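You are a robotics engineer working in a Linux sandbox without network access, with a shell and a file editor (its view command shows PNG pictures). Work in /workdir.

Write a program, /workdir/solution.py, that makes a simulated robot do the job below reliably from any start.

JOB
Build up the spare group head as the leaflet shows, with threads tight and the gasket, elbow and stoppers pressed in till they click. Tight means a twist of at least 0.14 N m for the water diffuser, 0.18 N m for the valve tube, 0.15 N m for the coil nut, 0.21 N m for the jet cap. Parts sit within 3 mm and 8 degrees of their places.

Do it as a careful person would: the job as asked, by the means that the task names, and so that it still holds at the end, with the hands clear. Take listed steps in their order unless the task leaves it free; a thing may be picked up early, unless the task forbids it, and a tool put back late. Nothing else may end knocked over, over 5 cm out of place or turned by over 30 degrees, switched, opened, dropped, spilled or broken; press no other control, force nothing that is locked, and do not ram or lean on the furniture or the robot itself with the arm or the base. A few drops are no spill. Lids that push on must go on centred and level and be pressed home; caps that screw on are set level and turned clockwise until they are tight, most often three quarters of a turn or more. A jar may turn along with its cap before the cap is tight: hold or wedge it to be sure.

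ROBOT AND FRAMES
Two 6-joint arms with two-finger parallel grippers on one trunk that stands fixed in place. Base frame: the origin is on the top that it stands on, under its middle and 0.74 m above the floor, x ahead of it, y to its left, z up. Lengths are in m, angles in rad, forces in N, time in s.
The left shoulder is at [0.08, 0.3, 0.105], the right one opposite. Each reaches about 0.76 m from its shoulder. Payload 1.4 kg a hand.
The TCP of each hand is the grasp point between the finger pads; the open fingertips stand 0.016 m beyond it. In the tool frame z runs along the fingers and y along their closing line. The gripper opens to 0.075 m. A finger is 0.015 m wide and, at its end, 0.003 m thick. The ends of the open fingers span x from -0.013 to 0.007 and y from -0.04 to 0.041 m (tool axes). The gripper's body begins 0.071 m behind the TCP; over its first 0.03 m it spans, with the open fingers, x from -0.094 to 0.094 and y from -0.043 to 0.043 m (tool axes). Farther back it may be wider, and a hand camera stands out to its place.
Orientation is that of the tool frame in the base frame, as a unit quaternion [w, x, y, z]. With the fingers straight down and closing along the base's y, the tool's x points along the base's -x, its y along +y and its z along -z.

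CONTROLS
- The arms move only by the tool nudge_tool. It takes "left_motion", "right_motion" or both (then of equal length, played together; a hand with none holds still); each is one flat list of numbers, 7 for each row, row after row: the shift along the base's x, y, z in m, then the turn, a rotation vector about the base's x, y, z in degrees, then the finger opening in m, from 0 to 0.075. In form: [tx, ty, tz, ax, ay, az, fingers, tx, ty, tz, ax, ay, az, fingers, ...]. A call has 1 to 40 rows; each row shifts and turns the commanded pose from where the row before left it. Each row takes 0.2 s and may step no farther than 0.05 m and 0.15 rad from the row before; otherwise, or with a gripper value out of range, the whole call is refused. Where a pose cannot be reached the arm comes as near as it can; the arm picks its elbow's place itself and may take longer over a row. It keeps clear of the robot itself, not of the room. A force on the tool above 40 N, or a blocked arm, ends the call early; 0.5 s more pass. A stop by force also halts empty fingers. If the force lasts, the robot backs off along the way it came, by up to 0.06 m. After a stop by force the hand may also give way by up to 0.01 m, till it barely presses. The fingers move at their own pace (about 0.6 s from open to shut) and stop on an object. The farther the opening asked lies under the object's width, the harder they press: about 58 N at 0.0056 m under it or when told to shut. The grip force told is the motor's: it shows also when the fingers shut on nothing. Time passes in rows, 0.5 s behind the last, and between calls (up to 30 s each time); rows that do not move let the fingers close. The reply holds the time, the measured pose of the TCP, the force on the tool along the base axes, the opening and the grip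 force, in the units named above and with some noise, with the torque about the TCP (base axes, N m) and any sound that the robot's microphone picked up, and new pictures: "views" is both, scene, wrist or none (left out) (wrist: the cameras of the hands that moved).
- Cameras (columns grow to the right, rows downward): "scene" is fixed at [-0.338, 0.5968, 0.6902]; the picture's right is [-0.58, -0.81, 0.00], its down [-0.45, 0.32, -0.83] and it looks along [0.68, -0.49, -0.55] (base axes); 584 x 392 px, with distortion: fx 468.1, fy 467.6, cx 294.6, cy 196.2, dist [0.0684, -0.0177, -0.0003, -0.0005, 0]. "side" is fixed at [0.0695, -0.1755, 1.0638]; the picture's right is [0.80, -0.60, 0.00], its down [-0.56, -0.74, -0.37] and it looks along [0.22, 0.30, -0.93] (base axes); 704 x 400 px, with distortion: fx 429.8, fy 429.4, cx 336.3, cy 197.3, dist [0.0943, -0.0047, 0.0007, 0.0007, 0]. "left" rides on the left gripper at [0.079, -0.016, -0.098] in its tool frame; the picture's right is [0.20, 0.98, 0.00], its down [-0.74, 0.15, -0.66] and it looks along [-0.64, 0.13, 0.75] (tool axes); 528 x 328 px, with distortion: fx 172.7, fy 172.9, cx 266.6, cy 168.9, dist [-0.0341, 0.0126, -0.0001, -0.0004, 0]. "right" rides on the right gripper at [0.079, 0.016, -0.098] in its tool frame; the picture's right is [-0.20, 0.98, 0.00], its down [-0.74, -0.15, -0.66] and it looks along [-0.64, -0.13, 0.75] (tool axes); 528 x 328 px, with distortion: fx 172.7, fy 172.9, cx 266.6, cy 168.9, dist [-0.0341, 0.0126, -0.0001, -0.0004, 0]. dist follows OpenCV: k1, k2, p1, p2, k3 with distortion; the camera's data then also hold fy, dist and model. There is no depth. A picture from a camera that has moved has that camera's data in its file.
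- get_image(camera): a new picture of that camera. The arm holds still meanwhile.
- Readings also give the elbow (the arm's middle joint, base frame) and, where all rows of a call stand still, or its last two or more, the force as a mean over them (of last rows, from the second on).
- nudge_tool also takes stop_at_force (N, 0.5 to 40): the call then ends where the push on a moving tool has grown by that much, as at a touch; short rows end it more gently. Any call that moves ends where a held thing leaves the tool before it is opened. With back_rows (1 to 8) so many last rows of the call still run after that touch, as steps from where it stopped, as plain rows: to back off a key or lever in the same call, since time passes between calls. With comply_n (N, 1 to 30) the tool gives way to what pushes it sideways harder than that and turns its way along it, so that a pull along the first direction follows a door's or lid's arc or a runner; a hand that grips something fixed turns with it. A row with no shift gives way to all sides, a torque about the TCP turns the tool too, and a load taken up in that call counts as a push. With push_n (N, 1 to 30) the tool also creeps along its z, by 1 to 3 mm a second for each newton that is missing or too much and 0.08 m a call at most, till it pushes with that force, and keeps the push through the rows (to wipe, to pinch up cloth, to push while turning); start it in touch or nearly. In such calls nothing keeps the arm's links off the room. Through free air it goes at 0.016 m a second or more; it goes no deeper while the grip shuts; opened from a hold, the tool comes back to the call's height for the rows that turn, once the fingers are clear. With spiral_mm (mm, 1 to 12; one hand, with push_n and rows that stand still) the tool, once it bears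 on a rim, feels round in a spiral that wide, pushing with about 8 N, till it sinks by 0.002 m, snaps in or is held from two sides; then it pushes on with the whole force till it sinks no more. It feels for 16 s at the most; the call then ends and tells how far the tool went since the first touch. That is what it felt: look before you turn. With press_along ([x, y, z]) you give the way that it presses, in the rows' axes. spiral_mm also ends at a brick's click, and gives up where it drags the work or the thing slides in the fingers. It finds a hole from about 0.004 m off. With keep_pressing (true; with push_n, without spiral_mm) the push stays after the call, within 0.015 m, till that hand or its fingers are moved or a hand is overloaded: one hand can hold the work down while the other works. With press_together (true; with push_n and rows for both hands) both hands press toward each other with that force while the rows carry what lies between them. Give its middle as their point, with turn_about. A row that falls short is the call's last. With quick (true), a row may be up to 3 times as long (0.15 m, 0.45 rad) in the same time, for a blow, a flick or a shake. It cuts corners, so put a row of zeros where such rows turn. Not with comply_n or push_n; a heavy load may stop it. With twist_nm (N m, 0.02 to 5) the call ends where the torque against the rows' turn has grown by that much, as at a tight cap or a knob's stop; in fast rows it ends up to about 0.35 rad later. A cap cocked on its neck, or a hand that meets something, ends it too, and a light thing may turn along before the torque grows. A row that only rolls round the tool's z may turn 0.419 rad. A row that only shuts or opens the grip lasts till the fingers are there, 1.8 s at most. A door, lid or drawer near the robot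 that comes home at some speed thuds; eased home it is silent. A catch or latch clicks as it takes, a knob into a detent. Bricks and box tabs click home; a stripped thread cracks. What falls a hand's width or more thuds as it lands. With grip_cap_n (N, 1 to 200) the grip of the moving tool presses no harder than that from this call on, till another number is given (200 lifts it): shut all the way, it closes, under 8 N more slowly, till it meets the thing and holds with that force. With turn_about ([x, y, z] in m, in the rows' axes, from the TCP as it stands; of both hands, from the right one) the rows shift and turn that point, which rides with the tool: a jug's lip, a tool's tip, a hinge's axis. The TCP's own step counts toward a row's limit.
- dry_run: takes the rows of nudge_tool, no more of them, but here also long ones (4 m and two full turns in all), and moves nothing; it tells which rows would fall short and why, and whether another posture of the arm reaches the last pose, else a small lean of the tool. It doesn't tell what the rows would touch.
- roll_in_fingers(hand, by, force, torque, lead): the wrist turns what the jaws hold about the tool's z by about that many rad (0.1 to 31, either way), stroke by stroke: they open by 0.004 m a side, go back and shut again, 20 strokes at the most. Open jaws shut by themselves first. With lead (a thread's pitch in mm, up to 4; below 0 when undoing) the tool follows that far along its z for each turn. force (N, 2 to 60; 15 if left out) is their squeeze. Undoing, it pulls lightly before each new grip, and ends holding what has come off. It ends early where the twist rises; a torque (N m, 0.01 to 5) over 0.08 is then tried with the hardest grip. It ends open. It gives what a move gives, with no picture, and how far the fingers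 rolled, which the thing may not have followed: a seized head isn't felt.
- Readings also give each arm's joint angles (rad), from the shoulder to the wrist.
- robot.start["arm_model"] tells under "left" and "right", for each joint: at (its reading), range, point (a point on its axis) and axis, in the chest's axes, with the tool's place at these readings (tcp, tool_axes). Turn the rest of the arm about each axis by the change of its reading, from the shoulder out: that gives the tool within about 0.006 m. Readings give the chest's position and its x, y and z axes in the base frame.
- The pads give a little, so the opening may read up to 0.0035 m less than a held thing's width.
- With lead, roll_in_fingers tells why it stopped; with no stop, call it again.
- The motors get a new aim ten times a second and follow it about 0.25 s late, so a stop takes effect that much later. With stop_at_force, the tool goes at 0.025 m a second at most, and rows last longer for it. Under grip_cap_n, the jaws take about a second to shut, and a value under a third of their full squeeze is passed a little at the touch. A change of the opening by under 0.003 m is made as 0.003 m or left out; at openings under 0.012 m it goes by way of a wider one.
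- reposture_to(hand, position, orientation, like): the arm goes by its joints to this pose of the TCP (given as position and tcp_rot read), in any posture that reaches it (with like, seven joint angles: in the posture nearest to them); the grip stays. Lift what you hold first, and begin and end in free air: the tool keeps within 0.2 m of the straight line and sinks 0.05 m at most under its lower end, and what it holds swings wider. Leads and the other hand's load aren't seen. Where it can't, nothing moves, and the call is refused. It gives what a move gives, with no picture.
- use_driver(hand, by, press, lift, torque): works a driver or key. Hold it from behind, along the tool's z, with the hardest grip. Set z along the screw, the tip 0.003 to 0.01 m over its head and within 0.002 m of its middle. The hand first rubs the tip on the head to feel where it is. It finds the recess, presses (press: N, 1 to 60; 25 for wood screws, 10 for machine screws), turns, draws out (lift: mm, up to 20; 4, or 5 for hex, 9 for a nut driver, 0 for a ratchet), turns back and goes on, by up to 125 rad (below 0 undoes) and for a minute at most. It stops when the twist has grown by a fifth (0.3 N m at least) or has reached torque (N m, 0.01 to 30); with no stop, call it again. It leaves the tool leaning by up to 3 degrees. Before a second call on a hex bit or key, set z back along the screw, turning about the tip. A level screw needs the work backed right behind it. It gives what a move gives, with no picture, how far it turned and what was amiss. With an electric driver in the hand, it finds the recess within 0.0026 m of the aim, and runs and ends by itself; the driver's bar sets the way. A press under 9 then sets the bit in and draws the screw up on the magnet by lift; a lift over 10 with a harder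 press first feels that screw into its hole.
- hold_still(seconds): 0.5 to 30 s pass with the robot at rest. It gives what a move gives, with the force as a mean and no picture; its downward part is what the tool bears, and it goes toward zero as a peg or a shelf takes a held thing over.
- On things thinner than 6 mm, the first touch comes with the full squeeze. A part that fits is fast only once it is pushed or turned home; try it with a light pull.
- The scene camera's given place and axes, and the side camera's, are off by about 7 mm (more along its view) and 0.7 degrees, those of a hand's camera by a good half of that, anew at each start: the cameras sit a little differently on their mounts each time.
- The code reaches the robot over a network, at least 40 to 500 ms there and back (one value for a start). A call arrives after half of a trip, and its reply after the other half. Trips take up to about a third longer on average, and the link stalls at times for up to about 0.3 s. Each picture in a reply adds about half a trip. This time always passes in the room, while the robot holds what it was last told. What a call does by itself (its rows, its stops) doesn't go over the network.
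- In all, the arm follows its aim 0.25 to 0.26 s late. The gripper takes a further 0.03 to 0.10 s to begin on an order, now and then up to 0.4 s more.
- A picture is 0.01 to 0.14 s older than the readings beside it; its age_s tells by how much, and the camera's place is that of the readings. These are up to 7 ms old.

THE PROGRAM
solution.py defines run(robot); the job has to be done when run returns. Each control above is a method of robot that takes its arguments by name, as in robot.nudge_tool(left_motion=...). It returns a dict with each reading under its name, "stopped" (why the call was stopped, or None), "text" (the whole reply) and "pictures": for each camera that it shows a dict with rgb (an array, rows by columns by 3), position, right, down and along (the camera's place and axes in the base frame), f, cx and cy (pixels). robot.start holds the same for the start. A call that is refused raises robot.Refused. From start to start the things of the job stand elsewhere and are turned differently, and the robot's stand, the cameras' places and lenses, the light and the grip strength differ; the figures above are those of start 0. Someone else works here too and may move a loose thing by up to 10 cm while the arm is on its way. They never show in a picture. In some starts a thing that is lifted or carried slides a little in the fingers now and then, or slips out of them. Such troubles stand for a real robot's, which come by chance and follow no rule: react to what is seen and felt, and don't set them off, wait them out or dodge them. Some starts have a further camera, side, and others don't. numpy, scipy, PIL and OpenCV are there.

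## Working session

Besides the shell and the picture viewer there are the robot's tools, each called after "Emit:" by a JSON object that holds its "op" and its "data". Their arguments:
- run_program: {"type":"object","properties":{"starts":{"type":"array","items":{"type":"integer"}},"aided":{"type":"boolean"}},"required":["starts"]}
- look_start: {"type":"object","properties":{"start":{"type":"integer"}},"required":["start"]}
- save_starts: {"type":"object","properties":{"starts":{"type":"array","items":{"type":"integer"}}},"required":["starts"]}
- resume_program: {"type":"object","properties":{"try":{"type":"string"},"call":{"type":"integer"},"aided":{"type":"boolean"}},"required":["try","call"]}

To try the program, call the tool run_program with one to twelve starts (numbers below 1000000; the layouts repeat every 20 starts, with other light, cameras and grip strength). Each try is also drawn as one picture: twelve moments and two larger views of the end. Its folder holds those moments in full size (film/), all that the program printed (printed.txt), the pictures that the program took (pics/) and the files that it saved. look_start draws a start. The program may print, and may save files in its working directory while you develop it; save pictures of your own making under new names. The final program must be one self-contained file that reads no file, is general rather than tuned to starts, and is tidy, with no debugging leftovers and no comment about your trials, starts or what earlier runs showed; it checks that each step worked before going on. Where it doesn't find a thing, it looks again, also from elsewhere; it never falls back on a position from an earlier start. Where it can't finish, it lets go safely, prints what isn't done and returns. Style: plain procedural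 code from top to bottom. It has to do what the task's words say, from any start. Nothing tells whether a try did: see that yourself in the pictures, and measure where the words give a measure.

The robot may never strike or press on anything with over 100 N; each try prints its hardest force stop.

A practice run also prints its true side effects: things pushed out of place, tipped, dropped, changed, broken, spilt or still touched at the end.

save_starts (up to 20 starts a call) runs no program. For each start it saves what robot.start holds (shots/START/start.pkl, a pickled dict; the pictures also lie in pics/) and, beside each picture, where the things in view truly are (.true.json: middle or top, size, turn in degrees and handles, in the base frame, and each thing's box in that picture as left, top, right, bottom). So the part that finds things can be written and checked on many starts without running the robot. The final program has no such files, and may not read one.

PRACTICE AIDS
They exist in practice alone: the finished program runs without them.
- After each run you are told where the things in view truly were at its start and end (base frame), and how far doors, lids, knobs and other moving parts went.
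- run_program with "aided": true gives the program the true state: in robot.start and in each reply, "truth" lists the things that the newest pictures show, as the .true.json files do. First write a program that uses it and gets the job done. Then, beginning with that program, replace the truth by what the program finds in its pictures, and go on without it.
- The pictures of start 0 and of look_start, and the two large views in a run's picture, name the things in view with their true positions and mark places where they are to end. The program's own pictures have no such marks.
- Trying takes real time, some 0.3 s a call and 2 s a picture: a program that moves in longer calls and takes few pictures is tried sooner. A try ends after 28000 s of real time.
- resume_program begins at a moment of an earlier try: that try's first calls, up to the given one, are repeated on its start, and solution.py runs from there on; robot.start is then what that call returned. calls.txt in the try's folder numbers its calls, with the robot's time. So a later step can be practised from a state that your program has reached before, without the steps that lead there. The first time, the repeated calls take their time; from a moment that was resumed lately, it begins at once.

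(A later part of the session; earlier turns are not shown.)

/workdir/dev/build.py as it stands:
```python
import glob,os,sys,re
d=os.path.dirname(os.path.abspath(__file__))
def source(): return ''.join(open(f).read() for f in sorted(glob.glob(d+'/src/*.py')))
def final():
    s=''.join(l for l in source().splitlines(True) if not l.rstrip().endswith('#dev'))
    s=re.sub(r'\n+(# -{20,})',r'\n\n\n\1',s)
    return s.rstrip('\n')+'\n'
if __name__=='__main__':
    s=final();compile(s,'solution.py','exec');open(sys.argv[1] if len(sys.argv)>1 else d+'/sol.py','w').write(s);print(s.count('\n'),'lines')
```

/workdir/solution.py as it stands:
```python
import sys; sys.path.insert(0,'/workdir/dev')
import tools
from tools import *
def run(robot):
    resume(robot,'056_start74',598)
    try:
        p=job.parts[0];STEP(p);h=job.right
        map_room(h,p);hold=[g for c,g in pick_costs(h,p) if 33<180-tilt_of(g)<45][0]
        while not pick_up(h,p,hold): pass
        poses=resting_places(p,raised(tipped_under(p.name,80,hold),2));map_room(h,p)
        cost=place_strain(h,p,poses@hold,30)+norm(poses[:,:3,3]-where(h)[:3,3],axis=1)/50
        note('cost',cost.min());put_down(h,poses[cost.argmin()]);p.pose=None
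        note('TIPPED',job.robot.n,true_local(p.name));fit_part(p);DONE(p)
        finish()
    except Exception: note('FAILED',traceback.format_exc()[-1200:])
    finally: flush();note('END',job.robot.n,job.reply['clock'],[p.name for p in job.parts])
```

```bash
cd /workdir; cat dev/src/g_handling.py | sed -n 330,640p; cat dev/src/h_job.py
```

```text
            settle(hand, raised(where(hand), 3.5), 1, 3)
        part.pose, hand.held = where(hand) @ part.grip, None
        part.last = middle_of(part)
        play(hand, [], min(75, width + by), rest=3)
        note("  open", job.robot.n, round(opening(hand) - width, 1), true_local(part.name))  #dev
        if opening(hand) > width + 4 or part.clicked:
            break


def put_down(hand, pose):
    part = hand.held
    see_load(hand, new_view(hand, travel(hand, raised(pose, 32) @ inv(part.grip), rest=2, views="wrist")))
    settle(hand, raised(pose, 12) @ inv(part.grip), 1, 3)
    lower(hand, raised(pose, -5) @ inv(part.grip))
    release(hand, 20)
    part.pose = at(*part.pose[:2, 3] - pose[:2, 3]) @ pose if tilt_of(pose) < 10 else None
    withdraw(hand, 35)


def set_aside(hand):
    """Puts the held part down on the table, upright if the arm can manage that."""
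    part, hold = hand.held, inv(hand.held.grip)
    for tilt in (0, 90, TOPPLE, 180):
        level = SimpleNamespace(name=part.name, pose=tipped_under(part.name, tilt, hold))
        poses = resting_places(part, raised(level.pose, max(0, -tips_over_foot(level, level.pose @ hold, opening(hand)))))
        map_room(hand, part)
        cost = place_strain(hand, part, poses @ hold, 30) + norm(poses[:, :3, 3] - where(hand)[:3, 3], axis=1) / 50
        if np.isfinite(cost).any():
            put_down(hand, poses[cost.argmin()])
            part.pose = None
            return
    raise Trouble("there is no place to put the %s down" % part.name)


# ---------------------------------------------------------------- fitting

WIGGLES = [5.5, 7.5, 9, 10.5, 12, 13.5, 15]


def line_up(hand, seat):
    """Brings the held part over its seat, which is given in the head's frame. Returns the tool's goal on the seat."""
    part, rise = hand.held, approach_of(hand.held.how)
    goal = body_pose("head") @ seat @ inv(part.grip)
    travel(hand, in_reach(hand, raised(goal, rise + 14)))
    for height in (rise + 14, rise + 1):
        note_sag(hand)
        view = look(hand, in_reach(hand, raised(goal, height)), pace=8)
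        see_load(hand, view)
        view.blockers = [(SHAPES[part.name], view.tool @ part.grip)] + loose()
        goal = sight_head(view) @ seat @ inv(part.grip)
    settle(hand, raised(goal, rise), 0.5)
    note("  over", job.robot.n, true_local(part.name))  #dev
    return goal


def push(hand, goal, most, lowest=-7):
    """Bears down until something clicks, the force is this great or the tool this low. Tells whether it clicked."""
    clicks = job.clicks
    for _ in range(25):
        sink(hand, goal, 5)
        note("  push", job.robot.n, (where(hand)[:3, 3] - goal[:3, 3]).round(1), force(hand), true_local(job.current.name))  #dev
        if job.clicks > clicks or norm(force(hand)) > most or height_over(hand, goal) < lowest:
            break
    return job.clicks > clicks


def work_down(hand, goal):
    """Lowers the held part lightly, circling ever wider wherever it is held up. Returns the goal beneath it."""
    part, spot, heights = hand.held, goal, [np.inf]
    how, stage, most_lag = part.how, *((2.5, 4) if is_thin(part) else (4, 5))
    entry = approach_of(how) - 3
    ease_down(hand, raised(goal, entry + 3))
    while len(heights) <= len(WIGGLES):
        if height_over(hand, goal) > entry + 4:
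            ease_down(hand, raised(goal, entry + 3))
        lower(hand, raised(spot, 0 if how.press else -3), stage, most_lag)
        height, beneath = height_over(hand, goal), at(*(where(hand) - goal)[:2, 3]) @ goal
        note("  held up", job.robot.n, (where(hand)[:3, 3] - goal[:3, 3]).round(1), "lag %.1f" % lag(hand)[2], true_local(part.name))  #dev
        if not holds_part(hand, part):
            raise Trouble("the %s has slipped out" % part.name)
        jiggled = len(heights) > 2 and norm((beneath - goal)[:2, 3]) < max(5.5, girth_of(part.name) * is_thin(part))
        caught = how.snug and len(heights) > 1 and height < min(heights[1], entry + 0.5) - 1.2
        if caught or height < how.slack + part.deeper + how.jiggle * jiggled:
            return beneath
        spot = beneath if len(heights) > 1 and height < min(heights[-1] - 1, entry + 1) else spot
        heights = [height] if height < heights[0] - 3 else heights + [height]
        wiggle(hand, WIGGLES[min(len(heights), len(WIGGLES)) - 1])
    raise Trouble("the %s does not go on" % part.name)


def snap_in(hand, goal):
    """Pushes the held part home. If it does not click it may stand beside its hole, which is then felt for."""
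    if push(hand, goal, 33):
        return
    relax(hand)
    level = where(hand)
    lower(hand, raised(level, -8), 4, 5)
    for radius in WIGGLES[2:6]:
        wiggle(hand, radius)
        lower(hand, raised(level, -8), 4, 5)
        note("  feel round", job.robot.n, (where(hand)[:3, 3] - level[:3, 3]).round(1), true_local(job.current.name))  #dev
        if height_over(hand, level) < -3:
            push(hand, raised(where(hand), -2), 33)
            break


def insert(hand, seat):
    """Brings the held part on its seat, pushes it home if it is a tight fit, and lets it go."""
    part, clicks = hand.held, job.clicks
    goal = work_down(hand, line_up(hand, seat))
    if part.how.snug:
        push(hand, goal, 24, 1)
    elif part.how.press == 0 and job.clicks == clicks:
        snap_in(hand, goal)
        if job.clicks == clicks and height_over(hand, goal) > 3:
            raise Trouble("the %s does not go in" % part.name)
    if is_thin(part):
        see_tilt(hand, look(hand))
    part.placed, part.clicked, part.turned = True, job.clicks > clicks, 0
    release(hand)
    if part.how.press == 0 and not part.clicked:
        raise Trouble("the %s has not clicked" % part.name)


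def on_seat(views, part):
    """How well the pictures show the part on its seat, and at which height above it they show it best."""
    shape, seat = SHAPES[part.name], body_pose("head") @ part.how.seat
    seat = seat @ at(yaw=yaw_of(inv(seat) @ part.pose))
    rises, shifts, merits = np.arange(-2, part.how.entry - part.how.seat[2, 3] + 3), grid([-1, 0, 1], [-1, 0, 1]), []
    for view in views:
        view.blockers = [(built(), body_pose("head"))]
    for rise in rises:
        total, count = scores(views, shape, raised(seat, rise), [at(*shift, rise) @ seat for shift in shifts])
        merits.append((total / (count + 10) - 0.03 * norm(shifts, axis=1)).max())
    note("  hue", hue(views, part.name, seat[None]))  #dev
    best, seated = np.argmax(merits), np.max(np.array(merits)[rises < part.how.drop + 4])
    [DEBUG(view, part, SimpleNamespace(pose=raised(seat, rises[best]), match=merits[best], count=0), "insp %d" % rises[best]) for view in views[-2:]]  #dev
    note("  inspect", np.round(merits[:14], 2), true_local(part.name))  #dev
    return SimpleNamespace(seated=seated, match=merits[best], pose=raised(seat, rises[best]),
                           merit=seated + 0.35 * hue(views, part.name, seat[None])[0])


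def inspect(part, views):
    """Checks that a part that was let go sits on its seat, with more pictures if these leave a doubt."""
    place = moved(body_pose("head") @ part.how.seat, [0, 0, height_of(part.name) / 2])
    for view in views:
        view.blockers = [(SHAPES[part.name], body_pose("head") @ part.how.seat)] + loose(part)
        view.camera = inv(sight_head(view) @ inv(body_pose("head"))) @ view.camera
    found = on_seat(views, part)
    if found.seated > 0.2 and found.merit > LIKELY and found.match < found.seated + 0.1:
        return
    more = look_around([place], (-60, 60))
    for view in more:
        view.camera = inv(sight_head(view) @ inv(body_pose("head"))) @ view.camera
    found = on_seat(views + more, part)
    if found.match > max(0.25, found.seated + 0.1):
        part.placed, part.pose = False, found.pose
        raise Trouble("the %s sits too high" % part.name)
    elsewhere = candidates(views + more, part, place, 130)[:1] if found.match < 0.2 else []
    note("  elsewhere", round(found.merit, 2), [(one.pose[:3, 3].round(), round(one.merit, 2)) for one in elsewhere])  #dev
    if found.merit < 0.27 or any(one.merit > SURE for one in elsewhere):
        part.placed, part.pose = False, None
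        part.last = next((one.pose[:3, 3] for one in elsewhere if one.merit > LIKELY), place)
        raise Trouble("the %s has fallen off" % part.name)


def sweep(hand, part, width):
    """How far the hand can turn a part on the head clockwise in one stroke, and the pose to begin in."""
    best, how = SimpleNamespace(worth=0, stroke=0), part.how
    map_room(hand, part)
    for lean in (0, 10, 20, 30):
        poses = np.array([at(*part.pose[:3, 3]) @ posture([0, 0, how.hold], -heading, lean) @ at(z=how.depth - TIP)
                          for heading in range(0, 360, 5)])
        roll = np.degrees(solve_arm(hand, poses)[:, 5])
        free = np.isfinite(strain(hand, at(z=3) @ poses, width, 0)) & (np.abs(roll) < 110)
        for first in np.flatnonzero(free):
            stroke = 5 * (np.roll(free, -first).argmin() - 1)
            if stroke - 2 * lean > best.worth:
                best = SimpleNamespace(worth=stroke - 2 * lean, stroke=stroke, start=poses[first])
        if best.stroke >= 60:
            break
    return best


def room_to_turn(hand, part, width):
    plan = sweep(hand, part, width)
    if plan.stroke < 15:
        raise Trouble("there is no room to turn the %s" % part.name)
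    return plan


def turning(hand, place, angles, lead=0):
    """The commands that turn the tool clockwise about an upright axis, sinking by the lead for each degree."""
    read_true = read_pose(hand) @ inv(where(hand))
    pivot = moved(read_true, place) - offset(hand)[:3]
    return [at(*pivot - [0, 0, lead * angle]) @ frame(rotation(-np.radians(angle) * read_true[:3, 2]), 0) @ at(*-pivot) @ hand.aim
            for angle in angles]


def tighten(hand, place, aim):
    """Turns on in small steps as long as the part resists, up to this torque. Returns the most that it withstood."""
    felt = [0]
    for count in range(14):
        felt.append(play(hand, turning(hand, place, [2]), rest=1)[hand.name + "_wrist_torque"][2])
        if sum(felt[-3:]) / 3 > aim or count > 4 and max(felt[-2:]) < 0.17:
            break
    note("  tighten", np.round(felt, 2), true_local(job.current.name), true_local("solenoid coil") + true_local("valve tube") if job.current.name == "coil nut" else "")  #dev
    return np.convolve(felt, np.ones(3) / 3).max()


def stroke(hand, part, angle):
    """Grips the part and turns it by this angle, slowly near the thread's end. Tells whether it has come tight."""
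    how, heading = part.how, yaw_of(where(hand))
    play(hand, [], 0, rest=5, grip_cap_n=200)
    if not holds_part(hand, part):
        part.misses += 1
        raise Trouble("the fingers missed the %s" % part.name)
    fast = np.clip(how.thread - 130 - part.turned, 0, angle) // 20 * 20
    poses = turning(hand, part.pose[:3, 3], [*np.arange(20, fast + 1, 20), *np.arange(fast + 4, angle + 1, 4)],
                    how.drop / how.thread)
    reply = play(hand, [raised(pose, -1.5 * (part.turned < 300)) for pose in poses], twist_nm=0.17)
    note("  stroke", job.robot.n, hand.name, round(part.turned), angle, (where(hand)[:3, 3] - part.pose[:3, 3]).round(1), round(opening(hand), 1), job.reply[hand.name + "_wrist_torque"], true_local(part.name), true_local("solenoid coil") if part.name == "coil nut" else "")  #dev
    tight = reply["stopped"] and tighten(hand, part.pose[:3, 3], how.torque + how.spare) > how.torque + min(how.spare, 0.13)
    part.turned += max(20, (heading - yaw_of(where(hand)) + 60) % 360 - 60)
    if reply["stopped"]:
        relax(hand)
    play(hand, [], how.width + 12, rest=2)
    return tight


def hover(part, rise, width):
    """Brings the open hand that has most room to turn over a part on the head. Returns it, and the seat as it sees it."""
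    seat = body_pose("head") @ part.how.seat
    part.pose = raised(seat, rise)
    hand = max(job.hands, key=lambda hand: sweep(hand, part, width).worth - norm(where(hand)[:3, 3] - seat[:3, 3]) / 10)
    above = max(25, part.how.entry - part.how.seat[2, 3] - rise + 8)
    goal = in_reach(hand, raised(room_to_turn(hand, part, width).start, above))
    view = new_view(hand, travel(hand, goal, width, rest=2, views="wrist"))
    view.blockers = [(SHAPES[part.name], part.pose)] + loose(part)
    seat = sight_head(view) @ part.how.seat
    part.pose = raised(seat, rise)
    settle(hand, in_reach(hand, raised(room_to_turn(hand, part, width).start, 12)), 1, 2)
    return hand, seat


def centre(part):
    """Shuts the fingers on a ring and its seat, which is just as wide, from two sides, so that it drops over the boss."""
    width = part.how.width + 16
    hand, seat = hover(part, 0, width)
    plan, pivot = room_to_turn(hand, part, width), at(*seat[:3, 3])
    for angle in (0, 90) if plan.stroke >= 90 else (0, plan.stroke) * 2:
        goal = pivot @ at(yaw=-angle) @ inv(pivot) @ plan.start
        swivel(hand, raised(goal, 1))
        settle(hand, goal, 1, 3)
        play(hand, [], 0, rest=6, grip_cap_n=25)
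        note("  centre", job.robot.n, angle, round(opening(hand), 1), true_local(part.name))  #dev
        play(hand, [], width, rest=3)
    note("  centred", true_local(part.name))  #dev
    return hand


def screw(part):
    """Turns a part that sits on its thread clockwise, stroke by stroke, until it is tight. Returns the hand."""
    how, width, lead = part.how, part.how.width + 12, part.how.drop / part.how.thread
    last, stalls = max(how.thread, part.turned) + 600, 0
    hand, seat = hover(part, max(0, how.drop - lead * part.turned), width)
    while part.turned < last:
        part.pose = raised(seat, max(0, how.drop - lead * part.turned))
        plan = room_to_turn(hand, part, width)
        swivel(hand, raised(plan.start, 1))
        settle(hand, plan.start, 1, 3)
        stalls = stalls + 1 if stroke(hand, part, plan.stroke) else 0
        if stalls > (0 if part.turned > how.thread - 100 else 2):
            note("  tight after", round(part.turned))  #dev
            return hand
    raise Trouble("the %s did not come tight" % part.name)


def press(part):
    """Pushes a part that lies on its seat home with the fingertips, from up to three sides. Returns the hand.
    Over the gasket they first spread from the inside, which frees it if it hangs on the cup's edge."""
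    how, choices, tried = part.how, [], []
    top = how.seat @ at(z=height_of(part.name))
    for hand, lean in itertools.product(job.hands, (0, 10, 20, 30, 40)):
        map_room(hand, part)
        poses = np.array([top @ posture([0, 0, 0], heading, lean) @ at(z=-TIP) for heading in range(0, 360, 10)])
        cost = strain(hand, at(z=12) @ body_pose("head") @ poses, how.press, 20) + 2 * parked(hand) + lean / 3
        choices += [(one, hand, pose) for one, pose in zip(cost, poses) if one < np.inf]
    for _, hand, pose in sorted(choices, key=lambda choice: choice[0]):
        if all(abs(wrap(yaw_of(pose) - heading, 180)) > 50 for heading in tried):
            tried.append(yaw_of(pose))
            view = new_view(hand, travel(hand, raised(body_pose("head") @ pose, 30), max(how.press, 40), rest=2, views="wrist"))
            view.blockers = [(SHAPES[part.name], part.pose)] + loose(part)
            goal = sight_head(view) @ pose
            play(hand, [], min(how.press, 36), rest=3)
            settle(hand, raised(goal, 14))
            play(hand, [], how.press, rest=3)
            part.clicked = push(hand, goal, 22 if how.snug else 33)
            home = part.clicked or how.snug and height_over(hand, goal) < 2.5
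            withdraw(hand, 15)
            if home:
                return hand
    if how.press == 0 and not tried:
        part.placed, part.pose = False, raised(body_pose("head") @ how.seat, 1)
    raise Trouble("the %s did not go home" % part.name)


# ---------------------------------------------------------------- the job

def fetch(part):
    """Finds the part and takes it with a hand that can fit it, by way of the table if need be."""
    for _ in range(6):
        if part.pose is None:
            look_for(part)
        part.last = middle_of(part)
        part.how = SimpleNamespace(**{**vars(part.step), **LYING_GRIPS.get(lies(part) and part.name, {})})
        plan = None if needs_righting(part) else plan_carry(part, seats(part), approach_of(part.how) + 8)
        direct = plan is not None and plan.cost < 45
        if not direct:
            plan = plan_relay(part)
        note(" plan", job.robot.n, plan.hand.name, "cost %.1f lean %.0f" % (plan.cost, 180 - tilt_of(plan.hold)), "direct" if direct else plan.target[:3, 3])  #dev
        if pick_up(plan.hand, part, plan.hold):
            if direct:
                return plan.hand, inv(body_pose("head")) @ plan.target
            put_down(plan.hand, plan.target)
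    raise Trouble("the %s could not be fetched" % part.name)


def add_to_head(part):
    """Makes a fitted part a piece of the head's shape."""
    how = part.how
    for solid in SHAPES[part.name]:
        points = moved(how.seat, rim_points(solid))
        low, high = points.min(0), points.max(0)
        if how.keyed:
            job.added.append(box(low[0], high[0], low[1], high[1], low[2], high[2], "", solid.hole))
        else:
            edges = solid.edges.replace("b", "") if solid.corners is None else ""
            job.added.append(disc(solid.radius, low[2], high[2], edges, solid.hole, *how.seat[:2, 3]))
    job.parts = [other for other in job.parts if other is not part]


def back_off(hand, part):
    """Stops pushing, opens the fingers unless they hold the part, and lifts the hand."""
    for _ in range(3):
        try:
            move(hand, where(hand), pace=6, rest=4)
            if hand.held is not None and opening(hand) < part.how.width - 5:
                part.last, hand.held = where(hand)[:3, 3], None
            if hand.held is None:
                play(hand, [], min(75, max(opening(hand), part.how.width) + 8), rest=3)
            return withdraw(hand, np.clip(200 - where(hand)[2, 3], 0, 25))
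        except (Trouble, job.robot.Refused):
            continue


def back_off_both(part):
    for hand in job.hands:
        if not parked(hand) or hand.held is not None:
            back_off(hand, part)


def recover(part):
    """Gets the hands clear after a step that went wrong, and notes whether the part has been lost."""
    back_off_both(part)
    if part.misses > 1:
        part.misses, part.placed, part.pose = 0, False, None
    if job.head_lost:
        job.head_lost = False
        find_again("head")


def fit_part(part):
    """One step of the leaflet. After a mishap it goes on from wherever the part then is."""
    how, hand, seat, refused = part.how, None, None, 0
    for attempt in range(8):
        try:
            if attempt:
                recover(part)
            if hand is not None and hand.held is not None and (seat is None or refused > 1 or part.askew):
                set_aside(hand)
            if part.placed and attempt and not part.clicked:
                inspect(part, [])
            if not part.placed:
                if hand is None or hand.held is None:
                    hand, seat, refused = None, None, 0
                    hand, seat = fetch(part)
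                refused += 1
                insert(hand, seat)
            if how.collar:
                hand = centre(part)
            if how.press is not None and not part.clicked:
                hand = press(part)
            if how.torque:
                screw(part)
            elif not part.clicked:
                inspect(part, [new_view(hand, withdraw(hand, 30, rest=2, views="wrist"))])
            return add_to_head(part)
        except (Trouble, job.robot.Refused) as trouble:
            note("TROUBLE", job.robot.n, trouble, true_local(part.name))  #dev
            hand = next((one for one in job.hands if one.held is not None), hand)
            reason = trouble
    back_off_both(part)
    raise Trouble(reason)


def start_job(robot):
    job.robot, job.reply, job.clicks, job.added, job.head_lost = robot, dict(robot.start), 0, [], False
    start_calibration()
    job.hands = [new_hand("left", 0), new_hand("right", 1)]
    job.parts = [SimpleNamespace(name=how.name, step=how, how=how, pose=None, last=MIDDLE, seen_closely=False, handled=False,
                                 deeper=0, askew=False, placed=False, turned=0, misses=0, clicked=False, votes=None,
                                 rivals=[])
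                 for how in LEAFLET]


def finish():
    """Puts down what a hand still holds and takes both hands away from the work."""
    for hand in job.hands:
        if hand.held is not None:
            set_aside(hand)
    for hand in job.hands:
        park(hand)


def run(robot):
    start_job(robot)
    try:
        survey()
        for part in list(job.parts):
            STEP(part)  #dev
            fit_part(part)
            DONE(part)  #dev
        print("The group head is built up.")
    except (Trouble, robot.Refused) as trouble:
        print("Stopped because %s. Not fitted: %s." % (trouble, ", ".join(part.name for part in job.parts)))
    try:
        finish()
    except (Trouble, robot.Refused) as trouble:
        print("The hands could not be put away: %s." % trouble)
```

```bash
cd /workdir; python dev/build.py solution.py; cp solution.py dev/sol_059.py; grep -n "note(\|DEBUG\|STEP(\|DONE(\|true_local\|open(" solution.py | head; python -c "import ast;ast.parse(open('solution.py').read())"
```

```text
2286 lines
```

Emit:
{"op": "run_program", "data": {"starts": [84,85,86,87,88,89,90,91,92,93]}}

```text
start 84: the program ran to its end; ended at 2071 s after 843 calls; force stops 0; side effects: none; picture: runs/059_start84/film.png
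truly, at the start (base frame, m): spare group head middle [0.275, 0.087, 0.028], turned 16.0 degrees; shower cup middle [0.253, 0.487, 0.016], turned -90.0 degrees; valve seal middle [0.243, 0.41, 0.02], turned -90.0 degrees; valve plunger middle [0.284, 0.383, 0.02], turned -69.0 degrees; solenoid coil middle [0.354, 0.375, 0.024], turned -90.0 degrees; coil washer middle [0.246, -0.067, 0.019], turned -90.0 degrees; flow jet middle [0.306, -0.27, 0.011], turned -170.0 degrees; jet strainer middle [0.234, -0.245, 0.017], turned -2.0 degrees; copper ring middle [0.356, -0.13, 0.019], turned -90.0 degrees; water diffuser middle [0.246, 0.353, 0.012], turned -90.0 degrees; blue gasket middle [0.348, 0.465, 0.01], turned 81.0 degrees; valve tube middle [0.301, 0.35, 0.041], turned -90.0 degrees; coil nut middle [0.301, -0.067, 0.011], turned -90.0 degrees; drain elbow middle [0.358, -0.067, 0.017], turned -90.0 degrees; jet cap middle [0.353, -0.203, 0.019], turned -90.0 degrees; red stopper middle [0.312, -0.224, 0.016], turned 121.0 degrees
truly, at the end (base frame, m): spare group head middle [0.276, 0.087, 0.028], turned 16.0 degrees; shower cup middle [0.206, 0.067, 0.05], turned 176.0 degrees; valve seal middle [0.283, 0.089, 0.049], turned -167.0 degrees; valve plunger middle [0.283, 0.09, 0.062], turned -135.0 degrees; solenoid coil middle [0.284, 0.085, 0.079], turned 12.0 degrees; coil washer middle [0.282, 0.089, 0.098], turned -81.0 degrees; flow jet middle [0.337, 0.105, 0.051], turned -158.0 degrees; jet strainer middle [0.337, 0.104, 0.059], turned 62.0 degrees; copper ring middle [0.337, 0.105, 0.049], turned -67.0 degrees; water diffuser middle [0.206, 0.067, 0.05], turned -146.0 degrees; blue gasket middle [0.206, 0.067, 0.046], turned -36.0 degrees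; valve tube middle [0.283, 0.089, 0.085], turned -146.0 degrees; coil nut middle [0.283, 0.089, 0.103], turned -108.0 degrees; drain elbow middle [0.281, 0.095, 0.121], turned 17.0 degrees; jet cap middle [0.337, 0.105, 0.063], turned -40.0 degrees; red stopper middle [0.371, 0.148, 0.047], turned -178.0 degrees
The group head is built up.

start 85: the program ran to its end; ended at 1656 s after 805 calls; force stops 0; side effects: none; picture: runs/059_start85/film.png
truly, at the start (base frame, m): spare group head middle [0.222, -0.011, 0.028], turned 14.0 degrees; shower cup middle [0.203, 0.337, 0.016], turned -90.0 degrees; valve seal middle [0.193, 0.26, 0.02], turned -90.0 degrees; valve plunger middle [0.251, 0.257, 0.02], turned -90.0 degrees; solenoid coil middle [0.304, 0.225, 0.024], turned -90.0 degrees; coil washer middle [0.196, -0.217, 0.019], turned -90.0 degrees; flow jet middle [0.291, -0.39, 0.017], turned 162.0 degrees; jet strainer middle [0.206, -0.446, 0.011], turned -27.0 degrees; copper ring middle [0.306, -0.28, 0.019], turned -90.0 degrees; water diffuser middle [0.196, 0.203, 0.012], turned -90.0 degrees; blue gasket middle [0.293, 0.333, 0.01], turned -90.0 degrees; valve tube middle [0.251, 0.2, 0.041], turned -90.0 degrees; coil nut middle [0.251, -0.217, 0.011], turned -90.0 degrees; drain elbow middle [0.308, -0.217, 0.017], turned -90.0 degrees; jet cap middle [0.24, -0.336, 0.019], turned 113.0 degrees; red stopper middle [0.304, -0.336, 0.016], turned -156.0 degrees
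truly, at the end (base frame, m): spare group head middle [0.222, -0.012, 0.028], turned 14.0 degrees; shower cup middle [0.152, -0.03, 0.05], turned 154.0 degrees; valve seal middle [0.229, -0.01, 0.049], turned -176.0 degrees; valve plunger middle [0.229, -0.01, 0.062], turned -100.0 degrees; solenoid coil middle [0.231, -0.015, 0.079], turned 12.0 degrees; coil washer middle [0.229, -0.009, 0.098], turned -48.0 degrees; copper ring middle [0.284, 0.005, 0.049], turned -117.0 degrees; water diffuser middle [0.152, -0.029, 0.05], turned -155.0 degrees; blue gasket middle [0.152, -0.029, 0.046], turned -91.0 degrees; valve tube middle [0.229, -0.01, 0.085], turned -103.0 degrees; coil nut middle [0.229, -0.01, 0.103], turned -65.0 degrees; drain elbow middle [0.228, -0.003, 0.121], turned 15.0 degrees; jet cap middle [0.284, 0.004, 0.063], turned -140.0 degrees; red stopper middle [0.319, 0.047, 0.047], turned 16.0 degrees; red stopper middle [0.335, -0.015, 0.047], turned 67.0 degrees; orange t-shirt middle [0.263, 0.554, 0.036], its own corners (two of the hem, then the upper outer ends) [[0.208, 0.472, 0.006], [0.2, 0.638, 0.013], [0.236, 0.605, 0.015], [0.259, 0.523, 0.005]], the middle of its top edge [0.272, 0.614, 0.009], 19% lying open
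The group head is built up.

start 86: the program ran to its end; ended at 1472 s after 798 calls; force stops 0; side effects: none; picture: runs/059_start86/film.png
truly, at the start (base frame, m): spare group head middle [0.239, 0.019, 0.028], turned 15.0 degrees; shower cup middle [0.203, 0.337, 0.016], turned -90.0 degrees; valve seal middle [0.193, 0.26, 0.02], turned -90.0 degrees; valve plunger middle [0.262, 0.268, 0.02], turned 73.0 degrees; solenoid coil middle [0.304, 0.225, 0.024], turned -90.0 degrees; coil washer middle [0.196, -0.217, 0.019], turned -90.0 degrees; flow jet middle [0.196, -0.417, 0.011], turned -91.0 degrees; jet strainer middle [0.23, -0.446, 0.011], turned 66.0 degrees; copper ring middle [0.306, -0.28, 0.019], turned -90.0 degrees; water diffuser middle [0.196, 0.203, 0.012], turned -90.0 degrees; blue gasket middle [0.293, 0.333, 0.01], turned -90.0 degrees; valve tube middle [0.251, 0.2, 0.041], turned -90.0 degrees; coil nut middle [0.251, -0.217, 0.011], turned -90.0 degrees; drain elbow middle [0.308, -0.217, 0.017], turned -90.0 degrees; jet cap middle [0.258, -0.296, 0.019], turned -101.0 degrees; red stopper middle [0.308, -0.436, 0.01], turned -28.0 degrees
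truly, at the end (base frame, m): spare group head middle [0.239, 0.019, 0.028], turned 15.0 degrees; shower cup middle [0.169, 0.0, 0.05], turned 146.0 degrees; valve seal middle [0.246, 0.02, 0.049], turned -166.0 degrees; valve plunger middle [0.246, 0.021, 0.062], turned 123.0 degrees; solenoid coil middle [0.247, 0.015, 0.079], turned 11.0 degrees; coil washer middle [0.246, 0.021, 0.098], turned -37.0 degrees; jet strainer middle [0.3, 0.035, 0.059], turned -148.0 degrees; water diffuser middle [0.169, -0.001, 0.05], turned -153.0 degrees; blue gasket middle [0.169, -0.001, 0.046], turned 137.0 degrees; valve tube middle [0.246, 0.021, 0.085], turned -99.0 degrees; coil nut middle [0.246, 0.021, 0.103], turned -67.0 degrees; drain elbow middle [0.244, 0.027, 0.121], turned 16.0 degrees; jet cap middle [0.3, 0.035, 0.063], turned -49.0 degrees; red stopper middle [0.352, 0.016, 0.047], turned 64.0 degrees; orange t-shirt middle [0.263, 0.554, 0.036], its own corners (two of the hem, then the upper outer ends) [[0.208, 0.472, 0.006], [0.2, 0.638, 0.013], [0.236, 0.605, 0.015], [0.259, 0.523, 0.005]], the middle of its top edge [0.272, 0.614, 0.009], 19% lying open; laundry basket middle [0.256, 0.548, 0.023], turned -90.0 degrees
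The group head is built up.

start 87: the program ran to its end; ended at 1302 s after 716 calls; force stops 0; side effects: none; picture: runs/059_start87/film.png
truly, at the start (base frame, m): spare group head middle [0.261, 0.023, 0.028], turned -113.0 degrees; shower cup middle [0.253, 0.387, 0.016], turned -90.0 degrees; valve seal middle [0.243, 0.31, 0.02], turned -90.0 degrees; valve plunger middle [0.34, 0.312, 0.02], turned 177.0 degrees; solenoid coil middle [0.354, 0.275, 0.024], turned -90.0 degrees; coil washer middle [0.246, -0.167, 0.019], turned -90.0 degrees; flow jet middle [0.293, -0.271, 0.017], turned -172.0 degrees; jet strainer middle [0.328, -0.342, 0.017], turned 161.0 degrees; copper ring middle [0.356, -0.23, 0.019], turned -90.0 degrees; water diffuser middle [0.246, 0.253, 0.012], turned -90.0 degrees; blue gasket middle [0.343, 0.383, 0.01], turned -90.0 degrees; valve tube middle [0.301, 0.25, 0.041], turned -90.0 degrees; coil nut middle [0.301, -0.167, 0.011], turned -90.0 degrees; drain elbow middle [0.358, -0.167, 0.017], turned -90.0 degrees; jet cap middle [0.353, -0.303, 0.019], turned -90.0 degrees; red stopper middle [0.259, -0.241, 0.016], turned -112.0 degrees
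truly, at the end (base frame, m): spare group head middle [0.261, 0.023, 0.028], turned -113.0 degrees; shower cup middle [0.289, 0.089, 0.05], turned -154.0 degrees; valve seal middle [0.258, 0.016, 0.049], turned -145.0 degrees; valve plunger middle [0.258, 0.016, 0.062], turned 22.0 degrees; solenoid coil middle [0.254, 0.018, 0.079], turned -114.0 degrees; coil washer middle [0.258, 0.016, 0.098], turned -72.0 degrees; flow jet middle [0.237, -0.036, 0.051], turned -93.0 degrees; jet strainer middle [0.237, -0.035, 0.059], turned -51.0 degrees; copper ring middle [0.237, -0.036, 0.049], turned -165.0 degrees; water diffuser middle [0.289, 0.089, 0.05], turned -122.0 degrees; blue gasket middle [0.289, 0.089, 0.046], turned 128.0 degrees; valve tube middle [0.258, 0.016, 0.085], turned -93.0 degrees; coil nut middle [0.258, 0.016, 0.103], turned -72.0 degrees; drain elbow middle [0.264, 0.013, 0.121], turned -115.0 degrees; jet cap middle [0.237, -0.036, 0.063], turned -155.0 degrees; red stopper middle [0.19, -0.065, 0.047], turned -47.0 degrees
The group head is built up.

start 88: the program ran to its end; ended at 1894 s after 897 calls; force stops 0; side effects: none; picture: runs/059_start88/film.png
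truly, at the start (base frame, m): spare group head middle [0.328, 0.155, 0.028], turned -67.0 degrees; shower cup middle [0.253, 0.487, 0.016], turned -90.0 degrees; valve seal middle [0.243, 0.41, 0.02], turned -90.0 degrees; valve plunger middle [0.278, 0.547, 0.014], turned -30.0 degrees; solenoid coil middle [0.354, 0.375, 0.024], turned -90.0 degrees; coil washer middle [0.246, -0.067, 0.019], turned -90.0 degrees; flow jet middle [0.257, -0.182, 0.017], turned 39.0 degrees; jet strainer middle [0.292, -0.169, 0.017], turned -167.0 degrees; copper ring middle [0.356, -0.13, 0.019], turned -90.0 degrees; water diffuser middle [0.246, 0.353, 0.012], turned -90.0 degrees; blue gasket middle [0.343, 0.483, 0.01], turned -90.0 degrees; valve tube middle [0.301, 0.35, 0.041], turned -90.0 degrees; coil nut middle [0.301, -0.067, 0.011], turned -90.0 degrees; drain elbow middle [0.358, -0.067, 0.017], turned -90.0 degrees; jet cap middle [0.353, -0.203, 0.019], turned -90.0 degrees; red stopper middle [0.274, -0.271, 0.01], turned -74.0 degrees
truly, at the end (base frame, m): spare group head middle [0.328, 0.154, 0.028], turned -67.0 degrees; shower cup middle [0.3, 0.22, 0.05], turned 173.0 degrees; valve seal middle [0.331, 0.147, 0.049], turned 152.0 degrees; valve plunger middle [0.33, 0.147, 0.062], turned -167.0 degrees; solenoid coil middle [0.326, 0.145, 0.079], turned -63.0 degrees; coil washer middle [0.33, 0.148, 0.098], turned -52.0 degrees; jet strainer middle [0.353, 0.096, 0.059], turned -144.0 degrees; copper ring middle [0.353, 0.095, 0.049], turned -56.0 degrees; water diffuser middle [0.3, 0.221, 0.05], turned -137.0 degrees; blue gasket middle [0.3, 0.221, 0.046], turned -136.0 degrees; valve tube middle [0.331, 0.147, 0.085], turned 91.0 degrees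; coil nut middle [0.331, 0.147, 0.103], turned -58.0 degrees; drain elbow middle [0.337, 0.15, 0.121], turned -69.0 degrees; jet cap middle [0.353, 0.096, 0.063], turned -51.0 degrees; red stopper middle [0.341, 0.042, 0.047], turned -13.0 degrees; red stopper middle [0.4, 0.067, 0.047], turned -148.0 degrees
The group head is built up.

start 89: the program ran to its end; ended at 1655 s after 792 calls; force stops 0; side effects: none; picture: runs/059_start89/film.png
truly, at the start (base frame, m): spare group head middle [0.277, 0.125, 0.028], turned 24.0 degrees; shower cup middle [0.253, 0.487, 0.016], turned -90.0 degrees; valve seal middle [0.243, 0.41, 0.02], turned -90.0 degrees; valve plunger middle [0.322, 0.558, 0.014], turned 130.0 degrees; solenoid coil middle [0.354, 0.375, 0.024], turned -90.0 degrees; coil washer middle [0.246, -0.067, 0.019], turned -90.0 degrees; flow jet middle [0.232, -0.19, 0.017], turned -75.0 degrees; jet strainer middle [0.264, -0.184, 0.017], turned -64.0 degrees; copper ring middle [0.356, -0.13, 0.019], turned -90.0 degrees; water diffuser middle [0.246, 0.353, 0.012], turned -90.0 degrees; blue gasket middle [0.343, 0.483, 0.01], turned -90.0 degrees; valve tube middle [0.301, 0.35, 0.041], turned -90.0 degrees; coil nut middle [0.301, -0.067, 0.011], turned -90.0 degrees; drain elbow middle [0.358, -0.067, 0.017], turned -90.0 degrees; jet cap middle [0.282, -0.125, 0.019], turned -8.0 degrees; red stopper middle [0.235, -0.224, 0.016], turned -108.0 degrees
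truly, at the end (base frame, m): spare group head middle [0.277, 0.125, 0.028], turned 24.0 degrees; shower cup middle [0.211, 0.096, 0.05], turned 172.0 degrees; valve seal middle [0.284, 0.128, 0.049], turned -160.0 degrees; valve plunger middle [0.284, 0.128, 0.062], turned 23.0 degrees; solenoid coil middle [0.286, 0.124, 0.079], turned 20.0 degrees; coil washer middle [0.284, 0.128, 0.098], turned -68.0 degrees; jet strainer middle [0.335, 0.151, 0.059], turned -22.0 degrees; copper ring middle [0.335, 0.15, 0.049], turned -60.0 degrees; water diffuser middle [0.211, 0.096, 0.05], turned -148.0 degrees; blue gasket middle [0.211, 0.096, 0.046], turned 154.0 degrees; valve tube middle [0.284, 0.128, 0.085], turned 160.0 degrees; coil nut middle [0.284, 0.128, 0.103], turned -78.0 degrees; drain elbow middle [0.282, 0.134, 0.121], turned 23.0 degrees; jet cap middle [0.336, 0.15, 0.063], turned -2.0 degrees; red stopper middle [0.364, 0.198, 0.047], turned -48.0 degrees; red stopper middle [0.39, 0.139, 0.047], turned 81.0 degrees
The group head is built up.

start 90: the program ran to its end; ended at 1411 s after 714 calls; force stops 0; side effects: none; picture: runs/059_start90/film.png
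truly, at the start (base frame, m): spare group head middle [0.257, 0.02, 0.028], turned 40.0 degrees; shower cup middle [0.249, 0.383, 0.016], turned -88.0 degrees; valve seal middle [0.243, 0.306, 0.02], turned -88.0 degrees; valve plunger middle [0.284, 0.33, 0.02], turned -31.0 degrees; solenoid coil middle [0.355, 0.276, 0.024], turned -88.0 degrees; coil washer middle [0.246, -0.167, 0.019], turned -90.0 degrees; flow jet middle [0.323, -0.382, 0.011], turned 119.0 degrees; jet strainer middle [0.294, -0.304, 0.017], turned 118.0 degrees; copper ring middle [0.356, -0.23, 0.019], turned -90.0 degrees; water diffuser middle [0.248, 0.249, 0.012], turned -88.0 degrees; blue gasket middle [0.339, 0.383, 0.01], turned -88.0 degrees; valve tube middle [0.303, 0.249, 0.041], turned -88.0 degrees; coil nut middle [0.301, -0.167, 0.011], turned -90.0 degrees; drain elbow middle [0.358, -0.167, 0.017], turned -90.0 degrees; jet cap middle [0.234, -0.321, 0.019], turned -84.0 degrees; red stopper middle [0.285, -0.398, 0.01], turned 42.0 degrees
truly, at the end (base frame, m): spare group head middle [0.257, 0.02, 0.028], turned 40.0 degrees; shower cup middle [0.201, -0.027, 0.05], turned 174.0 degrees; valve seal middle [0.263, 0.025, 0.049], turned -137.0 degrees; valve plunger middle [0.263, 0.026, 0.062], turned -93.0 degrees; solenoid coil middle [0.266, 0.021, 0.079], turned 40.0 degrees; coil washer middle [0.262, 0.025, 0.098], turned -78.0 degrees; copper ring middle [0.306, 0.062, 0.049], turned 94.0 degrees; water diffuser middle [0.202, -0.026, 0.05], turned -146.0 degrees; blue gasket middle [0.202, -0.026, 0.046], turned 152.0 degrees; valve tube middle [0.263, 0.025, 0.085], turned -87.0 degrees; coil nut middle [0.263, 0.025, 0.103], turned -68.0 degrees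; drain elbow middle [0.259, 0.03, 0.121], turned 40.0 degrees; jet cap middle [0.306, 0.061, 0.063], turned -156.0 degrees; red stopper middle [0.361, 0.066, 0.047], turned 114.0 degrees; red stopper middle [0.32, 0.115, 0.047], turned -12.0 degrees; red napkin middle [0.264, -0.533, 0.018], its own corners [[0.197, -0.45, 0.005], [0.176, -0.61, 0.005], [0.356, -0.594, 0.005], [0.324, -0.449, 0.005]], 33% lying open
The group head is built up.

start 91: the program ran to its end; ended at 1292 s after 723 calls; force stops 0; side effects: none; picture: runs/059_start91/film.png
truly, at the start (base frame, m): spare group head middle [0.218, 0.142, 0.028], turned -6.0 degrees; shower cup middle [0.253, 0.437, 0.016], turned -90.0 degrees; valve seal middle [0.243, 0.36, 0.02], turned -90.0 degrees; valve plunger middle [0.357, 0.369, 0.02], turned -44.0 degrees; solenoid coil middle [0.354, 0.325, 0.024], turned -90.0 degrees; coil washer middle [0.246, -0.117, 0.019], turned -90.0 degrees; flow jet middle [0.285, -0.232, 0.017], turned 178.0 degrees; jet strainer middle [0.237, -0.343, 0.011], turned -141.0 degrees; copper ring middle [0.356, -0.18, 0.019], turned -90.0 degrees; water diffuser middle [0.246, 0.303, 0.012], turned -90.0 degrees; blue gasket middle [0.343, 0.433, 0.01], turned -90.0 degrees; valve tube middle [0.301, 0.3, 0.041], turned -90.0 degrees; coil nut middle [0.301, -0.117, 0.011], turned -90.0 degrees; drain elbow middle [0.358, -0.117, 0.017], turned -90.0 degrees; jet cap middle [0.318, -0.341, 0.013], turned 78.0 degrees; red stopper middle [0.266, -0.179, 0.016], turned 26.0 degrees
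truly, at the end (base frame, m): spare group head middle [0.218, 0.142, 0.028], turned -6.0 degrees; shower cup middle [0.146, 0.148, 0.05], turned 175.0 degrees; valve seal middle [0.226, 0.141, 0.049], turned -155.0 degrees; valve plunger middle [0.225, 0.142, 0.062], turned 160.0 degrees; solenoid coil middle [0.226, 0.136, 0.079], turned -8.0 degrees; coil washer middle [0.226, 0.141, 0.098], turned -76.0 degrees; flow jet middle [0.281, 0.135, 0.051], turned -140.0 degrees; jet strainer middle [0.281, 0.135, 0.059], turned -42.0 degrees; copper ring middle [0.281, 0.135, 0.049], turned 100.0 degrees; water diffuser middle [0.146, 0.149, 0.05], turned -145.0 degrees; blue gasket middle [0.146, 0.149, 0.046], turned 153.0 degrees; valve tube middle [0.226, 0.141, 0.085], turned 147.0 degrees; coil nut middle [0.226, 0.141, 0.103], turned -84.0 degrees; drain elbow middle [0.227, 0.148, 0.121], turned -7.0 degrees; jet cap middle [0.281, 0.135, 0.063], turned 148.0 degrees; red stopper middle [0.323, 0.099, 0.047], turned 49.0 degrees
The group head is built up.

start 92: the program ran to its end; ended at 2042 s after 635 calls; force stops 0; side effects: none; picture: runs/059_start92/film.png
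truly, at the start (base frame, m): spare group head middle [0.282, 0.146, 0.028], turned -51.0 degrees; shower cup middle [0.241, 0.482, 0.016], turned -177.0 degrees; valve seal middle [0.243, 0.403, 0.02], turned -91.0 degrees; valve plunger middle [0.301, 0.399, 0.02], turned -91.0 degrees; solenoid coil middle [0.354, 0.367, 0.024], turned -91.0 degrees; coil washer middle [0.246, -0.067, 0.019], turned -90.0 degrees; flow jet middle [0.294, -0.285, 0.011], turned 32.0 degrees; jet strainer middle [0.244, -0.151, 0.017], turned -82.0 degrees; copper ring middle [0.356, -0.13, 0.019], turned -90.0 degrees; water diffuser middle [0.245, 0.346, 0.012], turned -91.0 degrees; blue gasket middle [0.344, 0.475, 0.01], turned -91.0 degrees; valve tube middle [0.3, 0.342, 0.041], turned -91.0 degrees; coil nut middle [0.301, -0.067, 0.011], turned -90.0 degrees; drain elbow middle [0.358, -0.067, 0.017], turned -90.0 degrees; jet cap middle [0.365, -0.206, 0.019], turned -123.0 degrees; red stopper middle [0.353, -0.296, 0.01], turned -168.0 degrees
truly, at the end (base frame, m): spare group head middle [0.283, 0.148, 0.028], turned -50.0 degrees; shower cup middle [0.237, 0.203, 0.05], turned 121.0 degrees; valve seal middle [0.289, 0.142, 0.05], turned -160.0 degrees; valve plunger middle [0.302, 0.399, 0.02], turned -83.0 degrees; solenoid coil middle [0.354, 0.366, 0.024], turned -91.0 degrees; coil washer middle [0.246, -0.067, 0.019], turned -90.0 degrees; jet strainer middle [0.325, 0.099, 0.059], turned 33.0 degrees; copper ring middle [0.325, 0.099, 0.049], turned -64.0 degrees; water diffuser middle [0.237, 0.202, 0.05], turned 162.0 degrees; blue gasket middle [0.237, 0.202, 0.046], turned 180.0 degrees; valve tube middle [0.301, 0.342, 0.041], turned -91.0 degrees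; coil nut middle [0.301, -0.067, 0.011], turned -90.0 degrees; drain elbow middle [0.358, -0.067, 0.017], turned -90.0 degrees; jet cap middle [0.325, 0.099, 0.063], turned -104.0 degrees; red stopper middle [0.353, -0.296, 0.01], turned -168.0 degrees; red stopper middle [0.269, -0.242, 0.016], turned 45.0 degrees
Stopped because the left arm fell short. Not fitted: valve plunger, valve tube, solenoid coil, coil washer, coil nut, drain elbow, red stopper, red stopper.

start 93: the program ran to its end; ended at 1521 s after 748 calls; force stops 0; side effects: none; picture: runs/059_start93/film.png
truly, at the start (base frame, m): spare group head middle [0.237, 0.014, 0.028], turned -174.0 degrees; shower cup middle [0.242, 0.378, 0.016], turned -86.0 degrees; valve seal middle [0.238, 0.301, 0.02], turned -86.0 degrees; valve plunger middle [0.276, 0.332, 0.02], turned 5.0 degrees; solenoid coil middle [0.351, 0.274, 0.024], turned -86.0 degrees; coil washer middle [0.246, -0.167, 0.019], turned -90.0 degrees; flow jet middle [0.242, -0.322, 0.017], turned -3.0 degrees; jet strainer middle [0.358, -0.305, 0.017], turned 80.0 degrees; copper ring middle [0.356, -0.23, 0.019], turned -90.0 degrees; water diffuser middle [0.245, 0.244, 0.012], turned -86.0 degrees; blue gasket middle [0.344, 0.394, 0.01], turned -69.0 degrees; valve tube middle [0.301, 0.245, 0.041], turned -86.0 degrees; coil nut middle [0.301, -0.167, 0.011], turned -90.0 degrees; drain elbow middle [0.358, -0.167, 0.017], turned -90.0 degrees; jet cap middle [0.366, -0.396, 0.013], turned 94.0 degrees; red stopper middle [0.287, -0.345, 0.016], turned 114.0 degrees
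truly, at the end (base frame, m): spare group head middle [0.236, 0.014, 0.028], turned -174.0 degrees; shower cup middle [0.308, 0.021, 0.05], turned -159.0 degrees; valve seal middle [0.229, 0.013, 0.049], turned -152.0 degrees; valve plunger middle [0.229, 0.013, 0.062], turned -69.0 degrees; solenoid coil middle [0.229, 0.019, 0.079], turned -177.0 degrees; coil washer middle [0.228, 0.013, 0.098], turned -84.0 degrees; flow jet middle [0.173, 0.007, 0.051], turned 95.0 degrees; jet strainer middle [0.173, 0.008, 0.059], turned -114.0 degrees; copper ring middle [0.173, 0.007, 0.049], turned -127.0 degrees; water diffuser middle [0.308, 0.021, 0.05], turned -129.0 degrees; blue gasket middle [0.308, 0.021, 0.046], turned 130.0 degrees; valve tube middle [0.229, 0.013, 0.085], turned -106.0 degrees; coil nut middle [0.229, 0.013, 0.103], turned -77.0 degrees; drain elbow middle [0.229, 0.006, 0.121], turned -174.0 degrees; jet cap middle [0.173, 0.008, 0.063], turned -89.0 degrees; red stopper middle [0.125, 0.035, 0.047], turned -149.0 degrees
The group head is built up.
```

```bash
cd /workdir; cmp solution.py dev/sol_059.py && echo same; ls runs | tail -12; ls runs/059_start92; tail -n 60 runs/059_start92/calls.txt | cut -c1-220
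```

```text
same
057_start80
058_start74
059_start84
059_start85
059_start86
059_start87
059_start88
059_start89
059_start90
059_start91
059_start92
059_start93
calls.txt
film
film.png
pics
printed.txt
solution.py
576 1756.2 s nudge_tool
577 1760.7 s nudge_tool
578 1764.5 s nudge_tool
579 1768.9 s nudge_tool
580 1774.6 s nudge_tool
581 1778.6 s nudge_tool
582 1782.2 s nudge_tool
583 1787.2 s nudge_tool
584 1790.5 s nudge_tool
585 1794.0 s nudge_tool
586 1800.7 s nudge_tool
587 1808.9 s nudge_tool
588 1812.4 s nudge_tool
589 1815.7 s nudge_tool
590 1821.0 s nudge_tool
591 1824.2 s nudge_tool
592 1827.7 s nudge_tool
593 1832.6 s nudge_tool
594 1836.5 s nudge_tool
595 1842.0 s nudge_tool
596 1846.2 s nudge_tool
597 1849.5 s nudge_tool
598 1852.8 s nudge_tool
599 1862.0 s nudge_tool
600 1864.4 s nudge_tool
601 1869.9 s nudge_tool
602 1874.2 s nudge_tool
603 1878.0 s nudge_tool
604 1881.8 s nudge_tool
605 1886.1 s nudge_tool
606 1891.6 s nudge_tool
607 1929.6 s nudge_tool
608 1934.5 s nudge_tool
609 1938.4 s nudge_tool
610 1942.5 s nudge_tool
611 1947.7 s nudge_tool
612 1953.3 s nudge_tool
613 1957.5 s nudge_tool
614 1961.8 s nudge_tool
615 1970.5 s nudge_tool
616 1974.8 s nudge_tool
617 1979.1 s nudge_tool
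618 1984.7 s nudge_tool
619 1987.1 s nudge_tool
620 1988.8 s nudge_tool
621 1990.2 s nudge_tool
622 1991.6 s nudge_tool
623 2002.2 s nudge_tool
624 2003.9 s nudge_tool
625 2005.3 s nudge_tool
626 2006.7 s nudge_tool
627 2017.3 s nudge_tool
628 2019.1 s nudge_tool
629 2020.5 s nudge_tool
630 2021.9 s nudge_tool
631 2033.8 s nudge_tool
632 2035.5 s nudge_tool
633 2037.0 s nudge_tool
634 2038.5 s nudge_tool
635 2042.1 s nudge_tool
```

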